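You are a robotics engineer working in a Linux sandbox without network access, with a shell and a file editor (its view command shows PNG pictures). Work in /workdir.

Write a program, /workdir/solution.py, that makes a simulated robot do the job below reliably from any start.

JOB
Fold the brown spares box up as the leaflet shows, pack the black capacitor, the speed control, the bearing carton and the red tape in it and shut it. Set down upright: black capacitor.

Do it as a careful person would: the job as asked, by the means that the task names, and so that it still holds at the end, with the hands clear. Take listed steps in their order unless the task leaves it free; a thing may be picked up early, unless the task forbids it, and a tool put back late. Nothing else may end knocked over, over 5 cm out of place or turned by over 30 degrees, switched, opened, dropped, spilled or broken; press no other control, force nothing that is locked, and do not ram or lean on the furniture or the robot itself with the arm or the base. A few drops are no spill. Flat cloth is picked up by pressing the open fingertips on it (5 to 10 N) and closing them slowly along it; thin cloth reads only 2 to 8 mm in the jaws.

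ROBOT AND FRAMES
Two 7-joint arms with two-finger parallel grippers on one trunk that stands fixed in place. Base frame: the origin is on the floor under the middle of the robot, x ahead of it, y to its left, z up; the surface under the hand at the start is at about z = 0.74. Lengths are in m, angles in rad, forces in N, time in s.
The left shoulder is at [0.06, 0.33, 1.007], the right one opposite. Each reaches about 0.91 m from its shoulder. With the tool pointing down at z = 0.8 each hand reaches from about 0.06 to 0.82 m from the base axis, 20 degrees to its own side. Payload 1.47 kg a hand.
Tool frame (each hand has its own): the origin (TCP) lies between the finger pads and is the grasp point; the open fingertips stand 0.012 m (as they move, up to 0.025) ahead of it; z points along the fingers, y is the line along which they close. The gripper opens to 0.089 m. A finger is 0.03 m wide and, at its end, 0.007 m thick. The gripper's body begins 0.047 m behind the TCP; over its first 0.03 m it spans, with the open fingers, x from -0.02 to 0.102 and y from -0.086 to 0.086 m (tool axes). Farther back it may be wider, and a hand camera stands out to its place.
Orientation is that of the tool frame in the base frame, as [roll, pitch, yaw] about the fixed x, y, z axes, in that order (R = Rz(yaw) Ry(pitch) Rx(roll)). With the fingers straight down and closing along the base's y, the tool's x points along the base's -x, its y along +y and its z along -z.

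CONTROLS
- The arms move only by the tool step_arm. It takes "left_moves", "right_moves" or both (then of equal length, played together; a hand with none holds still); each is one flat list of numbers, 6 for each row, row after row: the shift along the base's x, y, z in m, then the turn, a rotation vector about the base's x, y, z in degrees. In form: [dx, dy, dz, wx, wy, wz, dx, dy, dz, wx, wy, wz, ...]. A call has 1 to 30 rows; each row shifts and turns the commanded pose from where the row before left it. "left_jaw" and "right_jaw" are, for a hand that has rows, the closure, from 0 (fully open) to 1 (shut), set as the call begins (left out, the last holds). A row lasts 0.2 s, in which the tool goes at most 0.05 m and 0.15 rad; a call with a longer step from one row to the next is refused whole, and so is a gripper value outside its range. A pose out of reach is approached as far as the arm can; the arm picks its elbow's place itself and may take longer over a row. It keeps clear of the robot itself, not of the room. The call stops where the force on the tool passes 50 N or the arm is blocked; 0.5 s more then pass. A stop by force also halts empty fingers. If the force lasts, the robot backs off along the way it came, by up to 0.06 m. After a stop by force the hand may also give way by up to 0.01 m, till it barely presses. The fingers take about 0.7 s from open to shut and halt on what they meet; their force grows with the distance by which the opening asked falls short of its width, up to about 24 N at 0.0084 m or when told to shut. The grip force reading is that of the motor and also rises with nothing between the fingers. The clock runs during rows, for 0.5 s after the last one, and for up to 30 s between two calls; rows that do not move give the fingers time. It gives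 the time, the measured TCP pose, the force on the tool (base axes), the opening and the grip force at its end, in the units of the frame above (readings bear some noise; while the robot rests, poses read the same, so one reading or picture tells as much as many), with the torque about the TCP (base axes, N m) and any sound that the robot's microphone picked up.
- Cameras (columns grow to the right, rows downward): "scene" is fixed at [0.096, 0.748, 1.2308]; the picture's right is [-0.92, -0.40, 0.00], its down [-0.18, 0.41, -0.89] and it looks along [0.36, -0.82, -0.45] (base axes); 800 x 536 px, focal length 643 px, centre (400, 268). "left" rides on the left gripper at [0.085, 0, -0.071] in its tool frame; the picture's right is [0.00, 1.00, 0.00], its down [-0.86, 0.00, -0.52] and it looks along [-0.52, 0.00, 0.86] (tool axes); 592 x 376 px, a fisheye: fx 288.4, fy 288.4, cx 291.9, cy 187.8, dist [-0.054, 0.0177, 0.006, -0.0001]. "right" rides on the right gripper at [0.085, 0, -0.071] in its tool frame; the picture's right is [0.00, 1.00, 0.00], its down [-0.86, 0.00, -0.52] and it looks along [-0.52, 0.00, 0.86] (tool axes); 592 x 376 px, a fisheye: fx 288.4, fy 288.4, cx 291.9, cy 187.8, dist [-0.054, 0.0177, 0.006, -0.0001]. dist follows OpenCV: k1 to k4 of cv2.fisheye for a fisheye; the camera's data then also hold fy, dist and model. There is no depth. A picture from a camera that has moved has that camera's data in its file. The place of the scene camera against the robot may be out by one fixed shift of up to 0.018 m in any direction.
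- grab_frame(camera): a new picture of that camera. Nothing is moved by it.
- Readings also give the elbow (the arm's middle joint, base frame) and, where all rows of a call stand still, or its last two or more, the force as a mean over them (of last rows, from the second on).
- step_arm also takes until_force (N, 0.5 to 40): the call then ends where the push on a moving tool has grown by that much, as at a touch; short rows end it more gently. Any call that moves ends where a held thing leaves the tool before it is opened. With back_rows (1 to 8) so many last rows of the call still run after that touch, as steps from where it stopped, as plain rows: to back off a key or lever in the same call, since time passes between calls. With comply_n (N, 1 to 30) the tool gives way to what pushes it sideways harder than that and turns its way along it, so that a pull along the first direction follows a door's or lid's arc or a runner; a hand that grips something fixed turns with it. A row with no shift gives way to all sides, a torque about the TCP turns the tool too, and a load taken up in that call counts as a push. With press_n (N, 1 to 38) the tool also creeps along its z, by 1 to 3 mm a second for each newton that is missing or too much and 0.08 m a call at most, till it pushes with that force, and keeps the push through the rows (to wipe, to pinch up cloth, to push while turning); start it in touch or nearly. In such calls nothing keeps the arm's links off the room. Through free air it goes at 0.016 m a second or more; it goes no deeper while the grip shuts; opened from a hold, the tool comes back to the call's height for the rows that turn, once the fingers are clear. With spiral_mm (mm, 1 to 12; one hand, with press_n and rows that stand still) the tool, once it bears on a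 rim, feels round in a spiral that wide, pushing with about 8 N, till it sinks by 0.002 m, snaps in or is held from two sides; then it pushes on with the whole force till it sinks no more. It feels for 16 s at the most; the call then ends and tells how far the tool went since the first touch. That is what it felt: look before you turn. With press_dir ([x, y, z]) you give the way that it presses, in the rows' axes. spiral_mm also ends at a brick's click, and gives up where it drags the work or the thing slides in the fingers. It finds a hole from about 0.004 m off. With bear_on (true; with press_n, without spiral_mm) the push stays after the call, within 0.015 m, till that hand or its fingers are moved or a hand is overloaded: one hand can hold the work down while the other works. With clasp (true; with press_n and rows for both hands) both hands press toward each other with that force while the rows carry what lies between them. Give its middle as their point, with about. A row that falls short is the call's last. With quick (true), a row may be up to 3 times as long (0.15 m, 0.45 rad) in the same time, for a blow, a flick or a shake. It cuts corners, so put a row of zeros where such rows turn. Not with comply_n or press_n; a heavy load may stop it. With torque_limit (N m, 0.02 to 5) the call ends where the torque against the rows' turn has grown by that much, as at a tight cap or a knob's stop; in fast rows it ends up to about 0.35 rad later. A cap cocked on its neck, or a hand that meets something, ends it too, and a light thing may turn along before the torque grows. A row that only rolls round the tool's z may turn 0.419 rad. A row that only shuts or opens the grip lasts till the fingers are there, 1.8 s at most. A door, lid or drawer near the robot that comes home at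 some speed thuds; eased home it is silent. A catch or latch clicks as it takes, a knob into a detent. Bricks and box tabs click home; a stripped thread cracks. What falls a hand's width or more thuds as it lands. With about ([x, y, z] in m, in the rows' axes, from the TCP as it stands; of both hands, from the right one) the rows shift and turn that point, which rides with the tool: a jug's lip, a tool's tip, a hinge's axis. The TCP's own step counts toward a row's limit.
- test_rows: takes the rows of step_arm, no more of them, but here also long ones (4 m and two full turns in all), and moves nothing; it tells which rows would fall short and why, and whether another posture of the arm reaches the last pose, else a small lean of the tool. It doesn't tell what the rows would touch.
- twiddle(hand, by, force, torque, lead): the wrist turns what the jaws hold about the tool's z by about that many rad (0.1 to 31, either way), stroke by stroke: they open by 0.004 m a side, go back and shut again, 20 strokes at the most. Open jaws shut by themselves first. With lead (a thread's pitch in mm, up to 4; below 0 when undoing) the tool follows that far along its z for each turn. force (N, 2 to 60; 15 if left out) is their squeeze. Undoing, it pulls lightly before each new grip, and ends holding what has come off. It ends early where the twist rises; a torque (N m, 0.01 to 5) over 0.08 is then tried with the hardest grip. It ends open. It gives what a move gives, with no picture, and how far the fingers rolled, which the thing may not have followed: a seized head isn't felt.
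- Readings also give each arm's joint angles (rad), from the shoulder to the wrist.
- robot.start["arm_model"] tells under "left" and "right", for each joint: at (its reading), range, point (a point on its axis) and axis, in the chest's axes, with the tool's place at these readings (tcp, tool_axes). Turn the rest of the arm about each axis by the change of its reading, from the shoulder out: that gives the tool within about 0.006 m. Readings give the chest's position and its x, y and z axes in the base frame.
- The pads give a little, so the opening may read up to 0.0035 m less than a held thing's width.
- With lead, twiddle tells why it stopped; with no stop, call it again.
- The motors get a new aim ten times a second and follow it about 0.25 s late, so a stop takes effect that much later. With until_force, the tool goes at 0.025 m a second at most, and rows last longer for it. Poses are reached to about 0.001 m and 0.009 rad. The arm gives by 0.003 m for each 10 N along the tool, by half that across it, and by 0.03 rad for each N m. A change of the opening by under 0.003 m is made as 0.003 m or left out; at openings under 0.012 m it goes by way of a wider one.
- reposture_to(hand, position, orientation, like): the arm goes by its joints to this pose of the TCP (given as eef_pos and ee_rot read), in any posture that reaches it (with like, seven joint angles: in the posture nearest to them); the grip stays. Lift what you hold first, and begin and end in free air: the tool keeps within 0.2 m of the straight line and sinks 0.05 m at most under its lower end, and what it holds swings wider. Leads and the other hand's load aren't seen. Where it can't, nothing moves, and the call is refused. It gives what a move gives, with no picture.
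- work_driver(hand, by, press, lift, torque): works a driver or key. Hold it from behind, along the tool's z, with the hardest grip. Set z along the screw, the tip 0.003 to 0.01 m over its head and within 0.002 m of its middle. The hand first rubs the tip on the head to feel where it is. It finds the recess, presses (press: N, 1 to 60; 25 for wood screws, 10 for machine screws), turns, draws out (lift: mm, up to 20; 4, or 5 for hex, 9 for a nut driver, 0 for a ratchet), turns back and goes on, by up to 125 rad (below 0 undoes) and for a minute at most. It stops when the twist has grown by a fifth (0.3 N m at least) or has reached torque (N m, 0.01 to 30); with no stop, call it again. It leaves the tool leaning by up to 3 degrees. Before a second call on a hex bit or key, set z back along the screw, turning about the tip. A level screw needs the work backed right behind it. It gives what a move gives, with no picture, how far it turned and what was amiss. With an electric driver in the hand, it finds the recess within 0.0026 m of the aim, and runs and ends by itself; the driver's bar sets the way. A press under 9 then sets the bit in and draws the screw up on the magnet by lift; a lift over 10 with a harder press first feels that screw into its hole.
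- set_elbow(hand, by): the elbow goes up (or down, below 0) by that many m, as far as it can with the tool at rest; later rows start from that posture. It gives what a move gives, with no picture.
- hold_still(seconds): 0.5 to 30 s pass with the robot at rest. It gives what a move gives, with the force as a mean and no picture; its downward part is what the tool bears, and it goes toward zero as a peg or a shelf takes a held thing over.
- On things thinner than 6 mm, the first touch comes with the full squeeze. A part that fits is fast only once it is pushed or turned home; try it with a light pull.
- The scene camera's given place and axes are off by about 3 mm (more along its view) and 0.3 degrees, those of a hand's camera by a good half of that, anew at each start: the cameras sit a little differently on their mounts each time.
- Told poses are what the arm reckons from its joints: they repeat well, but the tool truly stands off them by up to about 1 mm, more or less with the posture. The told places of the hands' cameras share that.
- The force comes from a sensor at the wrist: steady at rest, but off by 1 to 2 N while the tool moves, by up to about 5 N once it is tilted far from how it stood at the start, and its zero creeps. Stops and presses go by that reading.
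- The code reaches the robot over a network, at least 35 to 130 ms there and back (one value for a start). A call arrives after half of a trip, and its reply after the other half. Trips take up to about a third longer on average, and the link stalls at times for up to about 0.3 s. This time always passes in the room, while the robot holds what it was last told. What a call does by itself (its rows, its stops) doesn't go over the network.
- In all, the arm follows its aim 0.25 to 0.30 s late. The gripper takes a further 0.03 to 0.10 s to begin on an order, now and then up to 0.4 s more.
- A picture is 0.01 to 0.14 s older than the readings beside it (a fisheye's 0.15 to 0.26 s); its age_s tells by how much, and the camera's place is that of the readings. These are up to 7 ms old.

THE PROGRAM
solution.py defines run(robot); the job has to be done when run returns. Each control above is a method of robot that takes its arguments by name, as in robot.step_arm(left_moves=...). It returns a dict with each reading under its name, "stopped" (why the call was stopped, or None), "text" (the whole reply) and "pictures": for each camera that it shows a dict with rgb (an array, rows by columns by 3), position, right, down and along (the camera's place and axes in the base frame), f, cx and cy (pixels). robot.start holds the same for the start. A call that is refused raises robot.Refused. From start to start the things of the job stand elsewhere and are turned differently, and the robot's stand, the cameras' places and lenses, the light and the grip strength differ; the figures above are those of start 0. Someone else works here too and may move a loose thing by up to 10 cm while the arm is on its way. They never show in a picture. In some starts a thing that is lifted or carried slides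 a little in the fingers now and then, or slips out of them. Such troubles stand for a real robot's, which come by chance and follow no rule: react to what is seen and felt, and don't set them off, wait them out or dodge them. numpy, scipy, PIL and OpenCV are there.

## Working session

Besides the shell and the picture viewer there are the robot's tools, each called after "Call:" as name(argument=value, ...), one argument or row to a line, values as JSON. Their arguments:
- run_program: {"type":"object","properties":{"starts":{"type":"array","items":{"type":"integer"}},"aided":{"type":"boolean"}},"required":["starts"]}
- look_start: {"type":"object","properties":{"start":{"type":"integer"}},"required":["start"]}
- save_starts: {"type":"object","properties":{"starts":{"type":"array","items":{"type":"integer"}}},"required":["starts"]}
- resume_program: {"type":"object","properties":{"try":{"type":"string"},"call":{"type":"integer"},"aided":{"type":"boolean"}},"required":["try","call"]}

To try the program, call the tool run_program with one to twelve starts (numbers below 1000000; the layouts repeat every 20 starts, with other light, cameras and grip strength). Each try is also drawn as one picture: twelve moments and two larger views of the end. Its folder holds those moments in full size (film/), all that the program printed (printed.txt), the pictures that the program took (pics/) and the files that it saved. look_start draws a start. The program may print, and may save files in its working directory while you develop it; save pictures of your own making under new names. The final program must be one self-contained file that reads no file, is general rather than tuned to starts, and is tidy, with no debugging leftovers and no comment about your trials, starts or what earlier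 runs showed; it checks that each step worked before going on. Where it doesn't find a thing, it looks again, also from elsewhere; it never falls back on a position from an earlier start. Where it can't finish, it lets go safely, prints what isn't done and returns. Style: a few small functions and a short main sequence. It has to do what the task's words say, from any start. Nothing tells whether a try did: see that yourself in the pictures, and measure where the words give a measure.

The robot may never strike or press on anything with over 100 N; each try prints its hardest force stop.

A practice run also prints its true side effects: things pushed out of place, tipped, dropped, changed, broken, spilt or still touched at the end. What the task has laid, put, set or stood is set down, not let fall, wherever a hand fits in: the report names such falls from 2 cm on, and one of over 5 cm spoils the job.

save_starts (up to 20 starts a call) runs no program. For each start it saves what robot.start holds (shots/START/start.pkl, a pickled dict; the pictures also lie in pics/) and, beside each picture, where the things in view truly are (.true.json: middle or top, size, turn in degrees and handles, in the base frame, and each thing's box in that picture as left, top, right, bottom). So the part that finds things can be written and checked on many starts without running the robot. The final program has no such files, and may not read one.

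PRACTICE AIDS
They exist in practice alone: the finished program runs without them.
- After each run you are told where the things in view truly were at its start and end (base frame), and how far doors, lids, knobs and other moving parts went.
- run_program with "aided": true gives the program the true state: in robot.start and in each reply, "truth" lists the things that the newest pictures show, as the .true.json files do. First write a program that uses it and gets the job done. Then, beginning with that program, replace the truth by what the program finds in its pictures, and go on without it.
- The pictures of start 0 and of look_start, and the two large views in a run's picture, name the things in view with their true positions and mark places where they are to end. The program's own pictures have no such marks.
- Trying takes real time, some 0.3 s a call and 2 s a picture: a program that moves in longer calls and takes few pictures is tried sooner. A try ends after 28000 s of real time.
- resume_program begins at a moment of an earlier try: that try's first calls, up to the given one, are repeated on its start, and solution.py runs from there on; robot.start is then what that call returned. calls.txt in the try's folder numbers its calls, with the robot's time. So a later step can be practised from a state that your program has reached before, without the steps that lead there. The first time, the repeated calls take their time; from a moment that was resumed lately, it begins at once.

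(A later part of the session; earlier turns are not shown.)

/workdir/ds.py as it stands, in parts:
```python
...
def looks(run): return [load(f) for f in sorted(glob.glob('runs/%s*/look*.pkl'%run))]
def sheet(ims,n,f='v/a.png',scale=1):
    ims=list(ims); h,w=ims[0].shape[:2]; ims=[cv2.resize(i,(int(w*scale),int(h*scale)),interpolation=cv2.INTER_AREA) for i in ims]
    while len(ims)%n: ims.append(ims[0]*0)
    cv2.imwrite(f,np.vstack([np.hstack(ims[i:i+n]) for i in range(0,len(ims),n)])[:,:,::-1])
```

```bash
cd /workdir && cat p/b_sight.py p/d_pack.py p/e_main.py p/dev_truth.py
```

```text
# ---------------------------------------------------------------- fitting outlines to pictures

def edge_filter(angle):
    """Answers to a sharp edge that runs at this angle, but hardly to soft shading or wood grain."""
    row, column = np.mgrid[-6:7, -6:7]
    along, across = (np.dstack([column, row]) @ polar(angle + turn) for turn in (0, 90))
    sharp, soft = (across * np.exp(-(across / width) ** 2 / 2 - along ** 2 / 12) for width in (0.9, 2.2))
    return sharp / (sharp * across).sum() - soft / (soft * across).sum()


class Picture:
    """A hand camera's picture. The mount is the camera's shift and turn from where it is said to be."""

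    def __init__(self, data, mount, gap):
        self.data, self.mount, self.rgb = data, mount, data["rgb"].astype(np.float32)
        self.focus, self.centre = np.array([data["f"], data["fy"]]), np.array([data["cx"], data["cy"]]) - 0.5
        self.offsets = np.dstack(np.indices(self.rgb.shape[:2])[::-1]) - self.centre
        aside, below = np.abs(self.offsets[..., 0]), self.offsets[..., 1]
        fingers = (below > 50) | ((below > 16) & (np.abs(aside - 1.2 * gap - 8) < 22))
        self.clear = ~fingers & (np.hypot(aside, below) < 300)

    @cached_property
    def edges(self):
        """How clearly, from 0 to 1, an edge runs through each pixel in each of eight directions."""
        shades = np.log(self.rgb + 30)
        edges = np.array([np.linalg.norm(cv2.filter2D(shades, -1, edge_filter(22.5 * k)), axis=2) for k in range(8)])
        return edges ** 2 / (edges ** 2 + (3 * np.median(edges[:, self.clear])) ** 2)

    @property
    def camera(self):
        axes = np.c_[self.data["right"], self.data["down"], self.data["along"]]
        return (np.multiply(self.data["position"], 1e3) + axes @ self.mount[:3],
                axes @ cv2.Rodrigues(np.radians(self.mount[3:]))[0])

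    def bend(self, angle):
        return angle * np.polyval([*self.data["dist"][::-1], 1], angle * angle)

    def project(self, points):
        eye, axes = self.camera
        local = (points - eye) @ axes
        radius = np.hypot(local[..., :1], local[..., 1:2]) + 1e-9
        return self.centre + self.focus * local[..., :2] * self.bend(np.arctan2(radius, local[..., 2:])) / radius

    def on_plane(self, height):
        """Where each pixel's ray meets the level plane so high over the table."""
        eye, axes = self.camera
        flat, angles = self.offsets / self.focus + 1e-9, np.linspace(0, 1.5, 300)
        angle = np.interp(np.linalg.norm(flat, axis=2, keepdims=True), self.bend(angles), angles)
        rays = np.dstack([unit(flat) * np.sin(angle), np.cos(angle)]) @ axes.T
        return eye + rays * (TABLE + height - eye[2]) / np.minimum(rays[..., 2:], -0.05)

    def trace(self, points, tangents, weights):
        """The pixels of points on an outline, its direction there, and their weights if they are in view."""
        pixels = self.project(points)
        runs = self.project(points + tangents) - pixels
        return pixels, np.arctan2(runs[..., 1], runs[..., 0]), weights * self.read(self.clear[None], pixels, 0)

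    @staticmethod
    def read(maps, pixels, directions):
        count, rows, columns = maps.shape
        column, row = np.moveaxis(np.rint(pixels).astype(int), -1, 0)
        inside = (column > 2) & (column < columns - 3) & (row > 2) & (row < rows - 3)
        return maps[np.rint(directions * count / np.pi).astype(int) % count, row * inside, column * inside] * inside


class Fit:
    """Fits a shape to pictures.

    The shape turns its values (x, y, heading, ...) and a camera's place into points along its
    edges, their tangents and their weights, which are zero where they are hidden.
    """

    def __init__(self, shape, pictures):
        self.shape, self.pictures = shape, pictures

    def traces(self, values):
        return [picture.trace(*self.shape(values, picture.camera[0])) for picture in self.pictures]

    def tally(self, values):
        """How much of the outline is seen, and how much of it should be."""
        return np.sum([(picture.read(picture.edges, pixels, directions) @ weights, weights.sum())
                       for picture, (pixels, directions, weights) in zip(self.pictures, self.traces(values))], axis=0)

    def score(self, values):
        return self.tally(values) @ (1, -0.4)

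    def share(self, values):
        seen, due = self.tally(values)
        return seen / (due + 5)

    def slide(self, values, span, turns, step):
        """The best of the shape's places within a span and at some turns from where it is."""
        shifts = np.mgrid[-span:span + 1:step, -span:span + 1:step, :1].reshape(3, -1).T
        pivot, scores = np.r_[values[:2], 0], np.zeros((len(turns), len(shifts)))
        for picture in self.pictures:
            slack = cv2.getStructuringElement(cv2.MORPH_ELLIPSE, (step | 1, step | 1))
            maps = np.array([cv2.dilate(edges, slack) for edges in picture.edges])
            outline = self.shape(values, picture.camera[0])
            points, tangents, weights = (part[outline[2] > 0][::1 + len(part) // 250] for part in outline)
            for k, turn in enumerate(turns):
                moved = (points - pivot) @ rot(Z, -turn) + pivot + shifts[:, None]
                pixels, directions, counts = picture.trace(moved, tangents @ rot(Z, -turn), weights)
                scores[k] += ((picture.read(maps, pixels, directions) - 0.4) * counts).sum(1)
        k, shift = np.unravel_index(scores.argmax(), scores.shape)
        return np.r_[values[:3] + shifts[shift] + turns[k] * Z, values[3:]]

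    def scan(self, values, index, choices):
        return max((np.r_[values[:index], choice, values[index + 1:]] for choice in choices), key=self.score)

    def refine(self, values, spreads):
        """Draw the outline onto the nearest edges. The spreads say how far each value may be out."""
        moved = np.zeros(len(values))
        for span in (5, 4, 3, 2.5, 2.5):
            nudged = [self.traces(values + (moved + nudge) * spreads) for nudge in 0.01 * np.eye(len(values))]
            slopes, misses = [np.eye(len(values))], [-moved]
            for k, (pixels, directions, weights) in enumerate(self.traces(values + moved * spreads)):
                normals, offsets = np.c_[-np.sin(directions), np.cos(directions)], np.linspace(-span, span, 21)
                probes = pixels[:, None] + offsets[:, None] * normals[:, None]
                found = Picture.read(self.pictures[k].edges, probes, directions[:, None])
                power = (found / (1.001 - found) * np.exp(-(offsets / span) ** 2)) ** 2 + 1e-9
                miss = (((np.rint(probes) - pixels[:, None]) * normals[:, None]).sum(2) * power).sum(1) / power.sum(1)
                trust = 0.5 * np.sqrt(weights / (1 + (2 * miss / span) ** 2)) * found.max(1) ** 2
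                slope = np.array([((other[k][0] - pixels) * normals).sum(1) / 0.01 for other in nudged]).T
                slopes.append(slope * trust[:, None])
                misses.append(miss * trust)
            moved += np.linalg.lstsq(np.vstack(slopes), np.hstack(misses), rcond=None)[0]
        return values + moved * spreads


def along_outline(corners, spacing):
    """Points along a closed outline and the tangents there."""
    points, tangents = [], []
    for start, end in zip(corners, np.roll(corners, -1, axis=0)):
        count = int(np.linalg.norm(end - start) / spacing + 0.5)
        points += [start + (end - start) * (k + 0.5) / count for k in range(count)]
        tangents += [unit(end - start)] * count
    return np.array(points), np.array(tangents)


class BoxShape:
    """The box's edges. Its values are x, y, heading and the angle of each panel."""

    def __init__(self):
        outlines = [np.c_[outline, np.zeros(len(outline))] for *_, outline in PANELS.values()]
        self.bounds = np.array([(outline.min(0), outline.max(0)) for outline in outlines])
        slots = [np.array([(34.5 * s, -77, 0), (70.5 * s, -77, 0), (70.5 * s, -72, 0), (34.5 * s, -72, 0)]) for s in (-1, 1)]
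        parts = [along_outline(outline, 7) for outline in outlines + slots]
        self.points, self.tangents = (np.vstack(column) for column in zip(*parts))
        self.owners = np.hstack([[k * (k < len(PANELS))] * len(part[0]) for k, part in enumerate(parts)])
        self.creases = np.full(len(self.points), -1)
        for k, (parent, pivot, outward, _) in enumerate(PANELS.values()):
            within = ((self.points > self.bounds[k, 0] - 0.1) & (self.points < self.bounds[k, 1] + 0.1)).all(1)
            self.creases[within & (np.abs((self.points[:, :2] - pivot) @ outward) < 0.1) & bool(parent)] = k

    def __call__(self, values, eye):
        frame = Frame(*values[:3], mirrored=polar(values[2])[1] > 0)
        poses = {None: (frame.at(CARD / 2 * Z), frame.axes)}
        for (name, (parent, pivot, outward, _)), angle in zip(PANELS.items(), values[3:]):
            (origin, axes), pivot = poses[parent], np.r_[pivot, 0]
            turn = cv2.Rodrigues(np.radians(angle) * np.array([outward[1], -outward[0], 0]))[0]
            poses[name] = origin + axes @ (pivot - turn @ pivot), axes @ turn
        origins, axes = (np.array(column)[1:] for column in zip(*poses.values()))
        eyes = (eye - origins)[:, None] @ axes
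        facing = self.points + np.tanh(eyes[self.owners, :, 2] / 40) * CARD / 2 * Z
        points = origins[self.owners] + (axes[self.owners] @ facing[..., None])[..., 0]
        tangents = (axes[self.owners] @ self.tangents[..., None])[..., 0]
        local = (points - origins[:, None]) @ axes
        behind = local[..., 2] * np.sign(eyes[..., 2]) < -1.5
        crossing = (local + (eyes - local) * local[..., 2:] / (local[..., 2:] - eyes[..., 2:] + 1e-9))[..., :2]
        hidden = (behind & ((crossing > self.bounds[:, :1, :2]) & (crossing < self.bounds[:, 1:, :2])).all(2)).any(0)
        weights = np.r_[np.clip(values[3:] / 60 - 0.3, 0, 0.4), 1][self.creases] * ~hidden
        return points, tangents, weights * np.linalg.norm(np.cross(tangents, unit(points - eye)), axis=1)


# ---------------------------------------------------------------- packing

def footprint_gap(points, name, place):
    """How far level points keep from a spare."""
    local = np.abs(Frame(*place[:2], place[3]).of(points)[:, 1::-1]) - np.array(SPARES[name][0][:2]) / 2
    return np.linalg.norm(np.maximum(local, 0), axis=1).min()


def choose_grip(hand, name, places):
    """The heading for the hand's camera and the width between the fingers that leave them most room."""
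    (length, width, _), place = SPARES[name][0], places[name]
    outward = heading(place[:2] - hand.shoulder)

    def merit(grip):
        frame = Frame(*place[:2], grip[0])
        fingers = frame.at([(s * (grip[1] / 2 + v), u, 0) for s in (-1, 1) for v in (10, 22) for u in (-25, -5, 15)])
        room = min([footprint_gap(fingers, other, places[other]) for other in places if other != name] + [10])
        turn = abs(wrap(grip[0] - outward - 35))
        return room - turn / 30 - 99 * (turn > 92) - grip[1] / 6

    turns = range(0, 360, 15 if name == "red tape" else 90)
    return max([(place[3] + turn, length if turn % 180 else width) for turn in turns], key=merit)


def pack(arms, box, name):
    hand, (size, (v, u)) = arms.right, SPARES[name]
    tilt = np.clip((np.linalg.norm(box.frame.at([v, u, 0])[:2] - hand.shoulder) - 672) / 3.5, 8, 27)
    tips = 3 + 15 * polar(tilt)[1]
    arms.withdraw([arms.left], 480, box.place[1] + 130)
    places = find_spares(arms, box, name)
    out = places[name][:2] - hand.shoulder
    hand.fly(Frame(*hand.shoulder, heading(out)).tool([0, 520, 170], U))
    for _ in range(5):
        place, (yaw, width) = places[name], choose_grip(hand, name, places)
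        grip = Frame(*place[:2], yaw).tool([0, 3, place[2] - TABLE + tips], U, (0, -tilt), width)
        hand.fly(lifted(grip, 52), gap=width + 22)
        places = look_closely(arms, box, name, places)
        if np.linalg.norm((places[name] - place)[:2]) < 3:
            break
    else:
        raise Trouble(f"the {name} does not keep its place")
    hand.go(grip, step=15)
    hand.pinch(width - 4, width + 3, name)
    clear = 68 if box.lid_side < 0 else max(on_lid(box.angles["back"], box.angles["lid"], 153, 42)[1] + 18, 68)
    over = lambda z: box.rightward.tool([v, u * box.lid_side - 3, z + tips], -U, (0, tilt), width)
    hand.go(lifted(grip, clear + TABLE - place[2]), over(clear), over(CARD + 16), step=28)
    hand.feel(over(CARD - 5), newtons=3)
    hand.jaws(width + 14)
    box.packed.add(name)
    hand.fly(over(clear))


# ---------------------------------------------------------------- the job

def at_edge(box):
    return box.overhang > 0.5 * box.wanted_overhang + 7


def perform(arms, box, step, *arguments, expect={}, done=None, tries=3):
    """Do a step, look whether the creases now stand within the expected angles, and else try again."""
    for _ in range(tries):
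        try:
            step(arms, box, *arguments)
        except Trouble as trouble:
            print(f"{step.__name__}: {trouble}")
            arms.let_go()
        look_at_box(arms, box, step.__name__)
        if all(low <= box.angles[name] <= high for name, (low, high) in expect.items()) and (done is None or done(box)):
            return
    raise Trouble(f"could not {step.__name__.replace('_', ' ')}")


def fold(arms, box):
    if not at_edge(box):
        perform(arms, box, push_to_edge, done=at_edge, tries=8)
    perform(arms, box, crease_far_side, expect={"far": (10, 50)})
    perform(arms, box, fold_near_side, expect={"near": (75, 100)})
    perform(arms, box, move_to_work_place)
    perform(arms, box, fold_far_side, expect={"far": (75, 100)})
    for end in ENDS:
        for side in SIDES:
            perform(arms, box, fold_ear, SIDES[side], ENDS[end], expect={f"{side} {end} ear": (78, 110)})
    perform(arms, box, crease_front, expect={"front": (25, 60)})
    perform(arms, box, roll_front, done=lambda box: box.latched, tries=1)
    if box.lid_side < 0:
        perform(arms, box, move_to_middle)
    perform(arms, box, raise_back, 88, expect={"back": (25, 60)})
    for side in SIDES:
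        perform(arms, box, fold_wing, SIDES[side], expect={side + " wing": (25, 60)})
    perform(arms, box, fold_flap, expect={"flap": (82, 110)})
    perform(arms, box, raise_back, 42, expect={"back": (7, 40)})


def shut(arms, box):
    perform(arms, box, crease_lid, expect={"back": (35, 70), "lid": (15, 50)})
    if box.lid_side > 0:
        perform(arms, box, move_to_middle)
    perform(arms, box, tuck_wings, expect={"back": (80, 95), "lid": (55, 80)}, tries=1)
    perform(arms, box, press_lid_shut, expect={"lid": (86, 96)}, tries=1)


def run(robot):
    arms = Arms(robot)
    box = survey(arms)
    fold(arms, box)
    for name in SPARES:
        perform(arms, box, pack, name, done=lambda box: name in box.packed, tries=5)
    shut(arms, box)

import pickle
np.set_printoptions(suppress=True, precision=1, linewidth=200)
EDGES = {(479,177):285,(524,255):340,(598,137):430,(589,152):378,(637,304):450,(473,209):335,(601,200):450,(520,246):400,(464,246):280,(487,237):325,(601,348):385,(555,196):385,(526,193):385,(539,297):335,(367,205):230,(467,227):290,(416,212):270,(621,338):390,(608,299):385,(429,166):280}
LOG, TRUE, SHOWN = [], {}, {}
def shot(arms, tag, cams):
    pics, T = [], {}
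    for c in cams:
        r = arms.robot.grab_frame(camera=c)
        p = dict(r["pictures"][c]); p["rgb"] = cv2.imencode(".png", p["rgb"])[1]; p["cam"] = c
        pics.append(p)
        T.update({t["name"]: t for t in r["truth"]})
    TRUE.update(T)
    LOG.append(dict(tag=tag, pics=pics, truth=T, poses=[arms.left.pose, arms.right.pose], open=[arms.left.opening, arms.right.opening]))
    pickle.dump(LOG[-1], open("look%03d.pkl" % len(LOG), "wb"))
    return T
def true_place(T):
    T = {n[17:]: t for n, t in T.items() if n.startswith("brown spares box")}
    pts = [((0, 0), T[""]["centre"])]
    for n, q in (("left side", (-96.5, 0)), ("right side", (96.5, 0)), ("front wall", (0, -81.3)), ("back wall", (0, 81.6))):
        if n in T: pts.append((q, T[n]["pivot"]))
    a = np.array([complex(*p[0]) for p in pts]); c = np.array([complex(*p[1][:2]) for p in pts]) * 1e3
    w = ((c - c.mean()) * np.conj(a - a.mean())).sum() + 3000 * np.exp(1j * np.radians(T[""]["yaw"]))
    w /= abs(w)
    o = c.mean() - w * a.mean()
    return np.array([o.real, o.imag, wrap(np.degrees(np.angle(w)) + 90)])
def true_angles(T, lid_side):
    N = dict(zip(("right", "left"), ("near", "far")[::lid_side]))
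    M = {"front wall": "front", "wall top": "top", "inner wall": "inner", "back wall": "back", "lid": "lid", "lid flap": "flap"}
    for a, b in N.items():
        M.update({a + " side": b, a + " front ear": b + " front ear", a + " back ear": b + " back ear", a + " lid wing": b + " wing"})
    return {M[n[17:]]: t["now"] for n, t in T.items() if n[17:] in M}
def survey(arms):
    arms.left.go(arms.left.aim, gap=OPEN)
    for h in (arms.left, arms.right):
        h.straighten(h.view(500, 0 if h is arms.right else 150))
    print("J", arms.left.reading("joint angles"), arms.right.reading("joint angles"))
    T = shot(arms, "survey", ("scene", "left", "right"))
    place = true_place(T)
    edge = EDGES[min(EDGES, key=lambda k: np.hypot(*(place[:2] - k)))]
    if "spares board" in T:
        t = T["spares board"]
        board = Frame(*np.array(t["centre"][:2]) * 1e3, t["yaw"]).at([(a * 100, b * 85, 0) for a in (-1, 1) for b in (-1, 1)])
    else:
        board = np.array([TRUE[n]["centre"] for n in SPARES]) * 1e3 + 60 * Y
    box = Box(arms, place, edge, board)
    look_at_box(arms, box, "first")
    print("edge", edge, "work", np.array(box.work_place))
    return box
def look_at_box(arms, box, tag):
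    arms.withdraw([arms.left, arms.right], *box.place[:2])
    T = shot(arms, tag, ("left", "right"))
    box.place = true_place(T)
    import sys
    expect = sys._getframe(1).f_locals.get("expect", {})
    if any(k not in true_angles(T, box.lid_side) for k in expect): T.update({t["name"]: t for t in arms.robot.grab_frame(camera="scene")["truth"]})
    box.angles.update({k: np.mean(v) + .123 for k, v in expect.items()})
    box.angles.update(true_angles(T, box.lid_side))
    new = {"".join(w[0] for w in k.split()) if " " in k else k: round(v) for k, v in box.angles.items() if abs(SHOWN.get(k, 0) - v) > 2.5}
    SHOWN.update({k: v for k, v in box.angles.items() if abs(SHOWN.get(k, 0) - v) > 2.5})
    print("%d %s %d,%d,%d" % (arms.reply["clock"], tag[-9:], *box.place.round()), *["%s%d" % kv for kv in new.items()])
def true_spares():
    return {n: np.r_[np.array(TRUE[n]["centre"][:2]) * 1e3, TRUE[n]["foot_top_z"][0] * 1e3, TRUE[n]["yaw"]] for n in SPARES}
def find_spares(arms, box, name):
    x, y, _ = box.board.mean(0)
    if name == "speed control": arms.right.fly(Frame(0.4 * x + 330, y, -90).tool([0, 0, 190], -V, ((x - 430) / 10, 0)), gap=OPEN)
    shot(arms, "board", ("right",))
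    return true_spares()
def look_closely(arms, box, name, places):
    shot(arms, "close " + name, ("right",))
    return true_spares()
SHORT = {"left side": "LS", "right side": "RS", "left front ear": "LFE", "right front ear": "RFE", "left back ear": "LBE", "right back ear": "RBE",
         "front wall": "FW", "wall top": "WT", "inner wall": "IW", "back wall": "BW", "lid": "LID", "left lid wing": "LW", "right lid wing": "RW", "lid flap": "FL"}
SEEN = {}
def tsum(r):
    out = []
    for t in r.get("truth") or []:
        n = t["name"]
        if n == "brown spares box": k, v = "box", np.array([*np.array(t["centre"]) * 1e3 - TABLE * Z, t["yaw"], t.get("tilt") or 0])
        elif n[17:] in SHORT: k, v = SHORT[n[17:]], np.array([t["now"]])
        else: continue
        if k not in SEEN or np.abs(SEEN[k] - v).max() > 1.2:
            SEEN[k] = v; out.append(k + ",".join("%.0f" % x for x in v))
    return " ".join(sorted(out))
_play = Arms.play
TRACE = open("trace.txt", "w")
def play(self, rows, options):
    import sys
    _play(self, rows, options)
    f, names = sys._getframe(1), []
    while f and f.f_code.co_name not in ("perform", "run"):
        names.append("%s:%d" % (f.f_code.co_name, f.f_lineno)); f = f.f_back
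    extra = [l[:200] for l in self.reply["text"].split("\n") if not l.startswith(("clock", "left_", "right_", "chest", "left joints", "right joints", "hardest", "stops so"))]
    print("%.0f" % self.reply["clock"], names[-1], *["%s %s F%s g%.1f e%d J%s" % (h.name[0], h.pose[0] - TABLE * Z, h.force, h.opening, h.reading("elbow")[1] * 1e3, h.reading("joint angles")) for h in rows[0]], *["(%s F%s)" % (h.name[0], h.force.round().astype(int)) for h in (self.left, self.right) if h not in rows[0] and np.abs(h.force).max() > 3], *extra, tsum(self.reply), file=TRACE, flush=True)
Arms.play = play

_run = run
def run(robot):
    import traceback
    try: _run(robot)
    except Exception as e: print("FAIL", repr(e)[:200], *["%s:%d" % (f.name, f.lineno) for f in traceback.extract_tb(e.__traceback__)][3:])
```

```bash
cd /workdir && cat p/c_fold.py
```

```text
# ---------------------------------------------------------------- folding the tray

def push_to_edge(arms, box):
    """One push on the blank's far edge, where it both squares the blank and brings it to the table's edge."""
    frame, hand = box.frame, arms.left
    distance = lambda spot: np.linalg.norm(frame.at([*spot, 0])[:2] - hand.shoulder)
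    missing, askew = box.wanted_overhang - box.overhang, frame.axes[0, 1]

    def outcome(spot, travel):
        turn = travel * (spot[1] - BALANCE) / (DRAG ** 2 + (spot[1] - BALANCE) ** 2)
        return turn, (missing - travel + turn * (spot[1] - 25 * box.lid_side)) ** 2 + (110 * (askew - turn)) ** 2

    spots = [(-92, -160), (-80, 303)] + [(-143, u) for u in range(-100, 101, 10)] + [(-131.5, u) for u in (195, 220, 245)]
    pushes = [(spot, travel) for spot in spots if distance(spot) < 780 for travel in range(3, 330, 3)]
    if not pushes:
        raise Trouble("the blank is out of reach")
    (v, u), travel = min(pushes, key=lambda push: outcome(*push)[1])
    travel = min(travel, 85)
    turn = -box.lid_side * np.degrees(outcome((v, u), travel)[0])
    point, axes = frame.tool([v - 7, u, 0], box.lid_side * U, (np.clip((distance((v, u)) - 630) / 6, 8, 25), 0), face=6 * V)
    arms.withdraw([arms.right], 480, -40)
    hand.reach((point + 9 * Z, axes))
    hand.feel((point - 8 * Z, axes), newtons=3)
    point[2] = hand.pose[0][2] + 0.2
    hand.go((point, axes), (point + (travel + 7) * rot(Z, turn / 2) @ frame.axes[:, 0], rot(Z, turn) @ axes), step=6)
    hand.go((hand.aim[0] + frame.axes @ [-3, 0, 6], hand.aim[1]))


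def dodge(frame):
    """How far the right hand has to lean to the right to keep its wrist off the left shoulder."""
    for lean in range(int(np.clip(12 + frame.origin @ (-0.13, 0.25, 0), 0, 24)), 27):
        point, axes = frame.tool([156, 22 + lean, 0], -U, (27, lean))
        if np.linalg.norm((point - 270 * axes[:, 2])[:2] - (60, 330)) > 215:
            break
    return lean


def under_near_side(frame, v, z, lean=27):
    return frame.tool([v, 22 + dodge(frame), z], -U, (lean, dodge(frame)), face=-6 * V)


def get_under_near_side(hand, frame):
    hand.reach(under_near_side(frame, 151, 18))
    if hand.feel(under_near_side(frame, 151, -16), newtons=6):
        raise Trouble("no room under the near side")


def crease_far_side(arms, box):
    """Hold the far side flat and swing the rest of the blank up, so that its edge stands off the table."""
    frame, hand = box.rightward, arms.right
    arms.left.hold_down(frame.tool([-122, 15, 6], -V, (-5, -27)), 22)
    get_under_near_side(hand, frame)
    arc = [under_near_side(frame, *(240 * polar(angle) + (-112, -17))) for angle in np.linspace(0, 47, 7)]
    hand.go(*arc, step=15)
    arms.wait(6)
    hand.go(*arc[::-1], under_near_side(frame, 151, -16), step=25)
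    hand.fly(under_near_side(frame, 156, 40))


def fold_near_side(arms, box):
    """Fold the side well past upright and keep it there a while, as the card springs back."""
    frame, hand = box.rightward, arms.right
    hold_floor(arms, arms.left, frame, 2 + dodge(frame))
    get_under_near_side(hand, frame)
    path = [(139, -15), (130, -2), (122, 9), (112, 18), (100, 27), (90, 33, 25), (78, 30, 20), (70, 22, 20), (67, 17, 20)]
    hand.go(*[under_near_side(frame, *point) for point in path], step=6)
    arms.wait(10)
    hand.go(under_near_side(frame, 85, 40, 20), under_near_side(frame, 120, 55, 20), step=15)


def pinch_near_side(hand, frame):
    """Take the near side between the fingers; gives the grip's pose in any frame."""
    grip = lambda frame: frame.tool([96.5, 0, 25], -U, (0, 20))
    hand.reach(grip(frame), gap=40)
    hand.pinch(1, 6, "near side")
    return grip


def move_to_work_place(arms, box):
    """Slide the blank wholly onto the table, clear of the board and within reach of both hands."""
    grip = pinch_near_side(arms.right, box.rightward)
    arms.right.go(grip(Frame(*box.work_place, -90)), step=12)
    arms.right.jaws(40)


def hold_floor(arms, hand, frame, u=5):
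    if hand is arms.right:
        hand.hold_down(frame.tool([50, 25, 9], V, (19, 14)), 25)
    else:
        hand.hold_down(frame.tool([-35, u, 5], -V, (0, -27)), 25)


def fold_far_side(arms, box):
    frame, hand = box.rightward, arms.left
    behind = lambda v, z: frame.tool([v - 15, 0, z + 2.5], -V, (0, -25))
    hold_floor(arms, arms.right, frame)
    hand.reach(behind(-150, 4))
    path = [(-91.5 - 47 * polar(angle)[0], 47 * polar(angle)[1] - 14) for angle in (23, 35, 50, 70, 90)]
    hand.go(*[behind(*point) for point in path + [(-78, 30), (-70, 22), (-66, 15)]], step=5)
    arms.wait(10)
    hand.go(behind(-85, 40), behind(-115, 55), step=15)


def fold_ear(arms, box, side, end):
    """Sweep an ear inward with the back of one finger, then squeeze it flat against its side."""
    frame, end = box.rightward, end * box.lid_side
    hand, helper = (arms.right, arms.left) if side == end == 1 else (arms.left, arms.right)
    first, last = (10, 10) if hand is arms.right else (-5, -22) if end > 0 else (-22, -22)
    jaws = lambda v, u, z, lean=first, gap=60: frame.tool([side * v, end * u, z], -U, (0, lean), gap)
    hold_floor(arms, helper, frame)
    hand.reach(jaws(162, 137, 16), gap=60)
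    hand.go(jaws(136, 138, 16), jaws(114, 132, 16), jaws(97, 115, 19), jaws(91, 92, 24),
            jaws(92, 74, 23, (first + last) / 2), jaws(97, 61, 20, last), step=12, squeezing=True)
    hand.go(jaws(97, 59, 20, last, 8), gap=8, step=0.6, squeezing=True)
    hand.go(jaws(68, 59, 20, last), gap=60, step=9, squeezing=True)
    hand.go(jaws(68, 64, 68, last), step=15, squeezing=True)


def crease_front(arms, box):
    """Lift the tray by its near side so that a finger fits under the front panels, and swing them up."""
    frame, hand, helper = box.frame, box.front_hand, box.lid_hand
    finger = lambda out, z: frame.tool([55, -81.5 - out, z], -V, (0, -45), face=6 * U)
    arc = [finger(*86 * polar(angle)) for angle in (7.5, 15, 30, 45, 60, 75, 88)]
    grip = pinch_near_side(helper, frame)(frame)
    hand.reach(finger(122, 12))
    helper.go(lifted(grip, 40))
    if hand.feel(arc[0]):
        raise Trouble("the tray has not come up")
    hand.go(arc[1])
    helper.feel(lifted(grip, -10), newtons=8)
    hand.go(*arc[2:], step=8)
    hand.go(*arc[:1:-1], finger(120, 35), step=20)
    helper.jaws(40)


def at_front(box, u, z, lean=0, gap=0, face=0):
    """A pose of the front hand over the box's middle line, its wrist leaning away from the lid."""
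    ease = box.ease * max(1 - lean / 25, 0)
    return box.frame.tool([0, u, z + 12 * polar(ease)[1]], -V, (ease, -lean), gap, face * U)


def crease_wall_top(arms, box):
    """Stand the front panels up against the ears and bend the outer ones over, then let all spring back."""
    hand, finger = box.front_hand, lambda u, z, lean: at_front(box, u, z, lean, face=6)
    hand.reach(finger(-201, 30, 41))
    hand.go(*[finger(*((86 + angle / 10) * polar(180 - angle) + (-81.5, 0)), 45 - angle / 5) for angle in range(20, 91, 14)])
    hand.go(*[finger(*((45 - angle / 9) * polar(90 - angle) + (-81.5, 50)), 27 - angle / 3) for angle in range(15, 76, 15)],
            finger(-48, 42, 0), step=7)
    arms.wait(4)
    hand.go(finger(-52, 66, 10), finger(-75, 78, 30), finger(-130, 72, 45), step=15)


def roll_front(arms, box):
    """Raise the front wall, roll its inner wall over the ears and squeeze the tabs into the slots."""
    frame, hand = box.frame, box.front_hand
    finger = lambda u, z, lean: at_front(box, u, z, lean, 40, 26)
    jaws = lambda u, z, lean=0: at_front(box, u, z, lean)
    box.lid_hand.hold_down(frame.tool([0, 40, 7], -V, (-10, 28)), 20)
    if box.angles["top"] + box.angles["inner"] < 45:
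        crease_wall_top(arms, box)
    hand.reach(finger(-135, 66, 45), gap=40)
    hand.go(finger(-85, 72, 42), finger(-55, 72, 36), squeezing=True)
    hand.go(finger(-48, 60, 25), finger(-46, 48, 15), finger(-43, 38, 8), finger(-40, 25, 0), step=5, squeezing=True)
    hand.go(jaws(-72, 22), gap=24, step=8, squeezing=True)
    hand.go(jaws(-72, 7), step=4, squeezing=True)
    hand.go(jaws(-77, 7), jaws(-82, 7), gap=0, step=2, squeezing=True)
    for _ in range(6):
        if hand.opening > 10.5:
            hand.go(jaws(-83, 10, 5), jaws(-78, 6), jaws(-83, 6, -2), step=2, turn=0.03, squeezing=True)
    wall = frame.of(hand.pose[0])[1] + 2
    hand.go(jaws(wall, 8), gap=30, step=2, squeezing=True)
    hand.fly(jaws(wall, 62))
    hand.jaws(0)
    hand.feel(jaws(wall, 38), newtons=18)
    box.latched = "click" in arms.reply["text"]


# ---------------------------------------------------------------- folding the lid

def pinch_front(box):
    """Take the front wall between the fingers; gives the grip's pose in any frame."""
    ease = box.ease
    grip = lambda frame: frame.tool([0, -78, 24], -V, (ease, 0), 9)
    box.front_hand.reach(grip(box.frame), gap=40)
    box.front_hand.pinch(6, 13, "front wall")
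    return grip


def move_to_middle(arms, box):
    """Slide the tray to where both hands reach its sides, but keep room to the board."""
    x, y = max(box.edge + 108, 460), max(box.board[:, 1].max() + 195, 155)
    grip = pinch_front(box)
    box.front_hand.go(grip(Frame(x, y, 14 - 90 * box.lid_side, box.lid_side < 0)), turn=0.05)
    box.front_hand.jaws(40)


def behind_lid(frame, u, z, lean=45):
    return frame.tool([0, u, z], -V, (0, lean), face=-6 * U)


def raise_back(arms, box, angle):
    """Tip the tray forward to get a finger under the lid's end, and swing the back wall up by it."""
    frame, hand = box.frame, box.lid_hand
    length = 201 + 40 * max(polar(box.angles["flap"])[0], 0)
    grip = lifted(pinch_front(box)(frame), -3)
    arc = [behind_lid(frame, *((length - 17) * polar(a) + (83, 1))) for a in np.linspace(20, angle, 7)]
    hand.reach(behind_lid(frame, length + 100, 50), over=130)
    box.front_hand.go(*[frame.swung(grip, (0, -82.6, 0), U, pitch) for pitch in (5, 11, 17)])
    hand.go(behind_lid(frame, length + 55, 50), step=15)
    arms.go({box.front_hand: [frame.swung(grip, (0, -82.6, 0), U, 8), grip], hand: arc[:2]})
    hand.go(*arc[2:], step=20)
    arms.wait(3)
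    hand.go(*arc[::-1], behind_lid(frame, length + 105, 60), step=25)
    hand.fly(behind_lid(frame, length + 105, 220, 20))
    box.front_hand.go(lifted(grip, 3))
    box.front_hand.jaws(40)


def along_lid(frame, v, u, slant=0):
    """Fingers that lie in the plane of the flat lid and point toward the tray."""
    z, x = -frame.axes[:, :2] @ polar(90 - slant), -frame.axes[:, :2] @ polar(-slant)
    return frame.at([v, u, CARD / 2]), np.c_[x, np.cross(z, x), z]


def fold_wing(arms, box, side):
    """Turn a wing in, but not so far that it loses its spring: that is what keeps the lid shut."""
    frame, hand = box.frame, box.lid_hand

    def wing(angle, out=0, up=0):
        point, axes = frame.swung(along_lid(frame, side * 116, 247, 6 * (side > 0)), (side * 91.8, 0, CARD / 2), side * V, angle)
        return frame.swung((point + frame.axes @ [side * out, up / 6, up], axes), BACK_CREASE, U, box.angles["back"])

    bent = box.angles["near wing" if side > 0 else "far wing"]
    pinch_front(box)
    hand.fly(wing(bent, 42, 100), wing(bent, 42), gap=60)
    hand.go(wing(bent), step=15)
    hand.pinch(1, 6, "wing")
    hand.go(*map(wing, np.linspace(bent, 76, 4)), step=15)
    hand.go(wing(55, 4), wing(40, 10, 45), wing(20, 10, 110), gap=60, step=25, squeezing=True)
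    box.front_hand.jaws(40)


def fold_flap(arms, box):
    """Turn the flap in while laying the lid back on the table, then press it flat on the lid."""
    frame, hand, back = box.frame, box.lid_hand, box.angles["back"]
    flap = lambda u, angle, back: frame.swung(
        frame.swung(along_lid(frame, 0, u), (0, 282.6, CARD / 2), U, angle), BACK_CREASE, U, back)
    pad = lambda u, z: frame.tool([0, 282.6 + u, z], -V, gap=54, face=27 * U)
    bent = box.angles["flap"]
    pinch_front(box)
    hand.fly(lifted(flap(345, bent, back), 50), flap(345, bent, back), gap=60)
    hand.go(flap(300, bent, back), step=20)
    hand.pinch(1, 6, "flap")
    hand.go(*[flap(300, bent + (95 - bent) * share, back * (1 - share)) for share in np.linspace(0.2, 1, 5)], step=15)
    hand.go(pad(0, 19), gap=54, step=14, squeezing=True)
    hand.go(pad(-8, 24), pad(-16, 24), pad(-25, 17), pad(-29, 8), pad(-30, 2), step=7, squeezing=True)
    arms.wait(3)
    hand.go(pad(-22, 30), pad(-5, 55), pad(10, 90), step=15, squeezing=True)
    box.front_hand.jaws(40)


# ---------------------------------------------------------------- shutting

def on_lid(back, lid, along, inward):
    """(u, z) of a point so far along the lid from its crease and so far off its plane."""
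    return np.array(BACK_CREASE[1:]) + 48 * polar(back) + along * polar(back + lid) + inward * polar(back + lid + 90)


def crease_lid(arms, box):
    """Swing the lid half shut and let it back, after which it stands up by itself."""
    frame, hand = box.frame, box.lid_hand
    box.front_hand.hold_down(frame.tool([0, -84, 52], -U, (0, -15)), 15)
    arc = [behind_lid(frame, *(184 * polar(angle) + (83, 1))) for angle in (5, 18, 30, 45, 60, 75, 90)]
    arc += [behind_lid(frame, *on_lid(90, angle, 136, -1.5), 30) for angle in (15, 30, 40, 50)]
    hand.reach(behind_lid(frame, 298, 16), over=140)
    hand.go(*arc, step=20)
    arms.wait(8)
    hand.go(*arc[:2:-1], step=25)
    hand.fly(behind_lid(frame, 230, 240, 20))


def tuck_wings(arms, box):
    """Press both wings in from the sides and lower the lid by them till they are between the walls."""
    frame, back, lid = box.frame, box.angles["back"], box.angles["lid"]
    hands = {arms.right: 1, arms.left: -1}

    def beside(side, u, z):
        return frame.tool([side * 165, u + 130 * side * box.lid_side, z], side * V, (8, 0))

    def clasp(*points, step):
        arms.go({hand: [frame.tool([side * (v + 15), *spot], side * V, (side * spread, lean)) for v, spot, spread, lean in points]
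                 for hand, side in hands.items()}, step=step)

    start = on_lid(back, lid, 90, 6)
    for hand, side in hands.items():
        point, axes = beside(side, start[0], 175)
        hand.fly((hand.aim[0], axes), (point, axes), gap=0)
    clasp((140, start, -4, -15), step=40)
    clasp(*[(91 + 40 * polar(angle)[0], on_lid(back, lid, 90, 40 * polar(angle)[1] - 18), 2, -15) for angle in (35, 50, 70, 88)],
          (87, on_lid(back, lid, 90, 22), 8, -15), step=6)
    lowered = []
    for total in np.linspace(back + lid, 160, 9):
        upright = np.interp(total, [back + lid, 125], [back, 89])
        lowered.append((87, on_lid(upright, total - upright, 90, 22), 8, np.interp(total, [80, 160], [-15, -5])))
    clasp(*lowered, step=10)
    clasp((112, lowered[-1][1], 4, -5), step=6)
    arms.go({hand: [beside(side, 0, 80)] for hand, side in hands.items()}, step=40)


def press_lid_shut(arms, box):
    """One finger guides the flap in behind the front wall while the other presses the lid home."""
    frame, hand = box.frame, box.lid_hand
    guide = lambda u: frame.tool([0, u - 14, 57], -U, (0, -22))
    top = lambda lid: frame.tool([0, *on_lid(90, lid, 108, -3.5)], -V, (0, 20))
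    box.front_hand.reach(guide(-110), over=150)
    box.front_hand.go(guide(-68))
    hand.reach(top(box.angles["lid"] - 8), over=170)
    if hand.feel(top(70), top(80), newtons=14):
        raise Trouble("the flap catches")
    box.front_hand.go(guide(-120), step=25)
    hand.feel(top(96), newtons=9)
    arms.wait(10)
    hand.go(top(80))
```

```bash
cd /workdir && cat ds.py vt.py mk2.sh rs.sh p/dev_r.py ed.py tr.sh mall.sh; ls runs; ls runs/052_start12 | head -60
```

```text
import pickle,glob,cv2,numpy as np
def load(f):
    d=pickle.load(open(f,'rb')); d['file']=f
    for p in d['pics']: p['rgb']=cv2.imdecode(p['rgb'],1)
    return d
def looks(run): return [load(f) for f in sorted(glob.glob('runs/%s*/look*.pkl'%run))]
def sheet(ims,n,f='v/a.png',scale=1):
    ims=list(ims); h,w=ims[0].shape[:2]; ims=[cv2.resize(i,(int(w*scale),int(h*scale)),interpolation=cv2.INTER_AREA) for i in ims]
    while len(ims)%n: ims.append(ims[0]*0)
    cv2.imwrite(f,np.vstack([np.hstack(ims[i:i+n]) for i in range(0,len(ims),n)])[:,:,::-1])
import numpy as np, cv2, ds, sys, time, glob
np.set_printoptions(suppress=True, precision=1, linewidth=200)
src="".join(open(f).read() for n in ("a_motion","b_model","b_sight","b_t") for f in glob.glob("p/%s*.py"%n))
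exec(compile(src,"sol","exec"))
d=open("p/dev_truth.py").read(); exec(d[d.index("def true_place"):d.index("def survey")] if "def survey" in d else d[d.index("def true_place"):d.index("# end of helpers")])
def pics(d,mounts=None):
    return [Picture(p,(mounts or {}).get(p["cam"],np.zeros(6)),d["open"][p["cam"]=="right"]) for p in d["pics"] if p["cam"]!="scene"]
def draw(fit,values,k=2):
    out=[]
    for p,(px,dr,w) in zip(fit.pictures,fit.traces(values)):
        im=cv2.resize(p.data["rgb"][:260],None,fx=k,fy=k,interpolation=cv2.INTER_CUBIC)
        e=p.read(p.edges,px,dr)
        for q,ww,ee in zip(px,w,e):
            if ww>0: cv2.circle(im,tuple(np.rint(((q+.5)*k-.5)*8).astype(int)),8,(0,255,0) if ee>.5 else (255,0,255),-1,cv2.LINE_AA,3)
        out.append(im)
    return out
cd /workdir; cat $(for a in "$@"; do echo p/$a*.py; done) > solution.py; python3 -m py_compile solution.py
# rs.sh FROM_STEP NTH UNTIL_STEP : build a resuming program
cd /workdir; sed -i "s/^FROM = .*/FROM = \"$1\", ${2:-0}/; s/^UNTIL = .*/UNTIL = \"${3:-none}\"/" p/dev_r.py; sh mk2.sh a_ b_model c_ d_ e_ dev_truth dev_r

FROM = "roll_front", 0
_perform, _survey, COUNT = perform, survey, [0]
def perform(arms, box, step, *a, **k):
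    if COUNT[0] <= FROM[1] and step.__name__ == FROM[0]: COUNT[0] += 1
    if COUNT[0] > FROM[1]:
        if step.__name__ == UNTIL: raise Trouble("until")
        _perform(arms, box, step, *a, **k)
def survey(arms):
    arms.go({h: [lifted(h.aim, max(TABLE + 130 - h.aim[0][2], 0))] for h in (arms.left, arms.right)}, step=30)
    box = _survey(arms)
    box.edge = min(box.place[0] - 102, 450) if box.place[0] > 465 else 300
    return box
UNTIL = "none"
def sub(f,a,b):
    import glob
    f=f if '.' in f else glob.glob('p/%s*.py'%f)[0]
    s=open(f).read(); assert a in s,(f,a); open(f,'w').write(s.replace(a,b))
# tr.sh RUN regex [from,to]
grep -E "$2" /workdir/runs/$1*/trace.txt | sed 's/ e-*[0-9]* J\[[^]]*\]//g; s/  */ /g; s/\[ /[/g; s/ \]/]/g; s/; the commanded pose.*//; s/the force on the tool changed by as much as was asked/touch/' | cut -c1-${W:-190} | sed -n "${3:-1,\$}p"
cd /workdir; export OMP_NUM_THREADS=1 OPENBLAS_NUM_THREADS=1
(python3 mock.py ${1:-0 1 2 3 4 5 6 7 8 9} > /tmp/a.txt &  python3 mock.py ${2:-10 11 12 13 14 15 16 17 18 19} > /tmp/b.txt; wait); cat /tmp/a.txt /tmp/b.txt | sed 's/look:[0-9]* /L /g' | cut -c1-360
002_start14
003_start3
004_start3
005_start3
006_start3
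007_start3
008_start3
009_start3
010_start3
011_start3
012_start3
013_start3
014_start3
015_start3
016_start3
017_start3
018_start3
019_start3
020_start3
021_start3
022_start3
023_start3
024_start3
025_start3
026_start3
027_start3
028_start3
029_start3
030_start3
031_start3
032_start3
033_start3
034_start3
035_start3
036_start3
037_start3
038_start3
039_start0
039_start14
039_start4
039_start6
040_start6
041_start6
042_start6
043_start6
044_start14
044_start4
044_start6
045_start14
046_start14
046_start4
047_start14
048_start14
049_start14
050_start14
051_start4
052_start0
052_start12
052_start15
052_start6
053_start6
calls.txt
film
film.png
look001.pkl
look002.pkl
look003.pkl
look004.pkl
look005.pkl
look006.pkl
look007.pkl
look008.pkl
look009.pkl
look010.pkl
look011.pkl
look012.pkl
look013.pkl
look014.pkl
look015.pkl
look016.pkl
look017.pkl
look018.pkl
look019.pkl
look020.pkl
look021.pkl
look022.pkl
look023.pkl
look024.pkl
look025.pkl
look026.pkl
look027.pkl
look028.pkl
look029.pkl
look030.pkl
look031.pkl
look032.pkl
look033.pkl
look034.pkl
pics
printed.txt
solution.py
trace.txt
```

```bash
cd /workdir && cat runs/052_start12/printed.txt | cut -c1-150 && python3 -c "
import ds
L=ds.looks('052_start12')
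ims=[]
for k in (1,4,7,11,13,14):
    d=L[k]; print(k,d['tag'])
    ims+=[p['rgb'] for p in d['pics'] if p['cam']!='scene']
ds.sheet(ims,4,scale=0.8)
"
```

```text
J [ 0.1 -0.2  0.   2.2 -0.   1.   0.1] [ 0.4 -0.2 -0.1  2.1 -0.1  1.   0.4]
12 first 526,193,-73
edge 385 work [487.  213.6]
27 h_to_edge 495,199,-83
62 _far_side 497,202,-83 far30
96 near_side 500,204,-82 near88
109 ork_place 488,214,-90
148 _far_side 484,211,-89 far88
178 fold_ear 482,209,-89 nfe94
209 fold_ear 478,206,-88 ffe94
234 fold_ear 477,206,-88 nbe95
265 fold_ear 474,204,-88 fbe96
295 ase_front 475,205,-88 front39
336 oll_front 476,207,-88 front89 top84 inner95 nfe90 ffe90
367 aise_back 476,207,-88 back31
388 fold_wing 476,206,-88 nw35
408 fold_wing 476,207,-88 fw36
433 fold_flap 476,207,-88 flap99
458 aise_back 476,207,-88 back10
484 pack 476,207,-88
507 pack 476,207,-88
532 pack 476,207,-88
555 pack 476,207,-88
591 rease_lid 476,207,-88 back47 lid25
600 to_middle 492,154,-76
629 uck_wings 492,152,-76 back84 lid70 nw87 nbe90 fw87 fbe89
663 _lid_shut 492,152,-76 back90 lid92
1 first
4 fold_near_side
7 fold_ear
11 crease_front
13 raise_back
14 fold_wing
```

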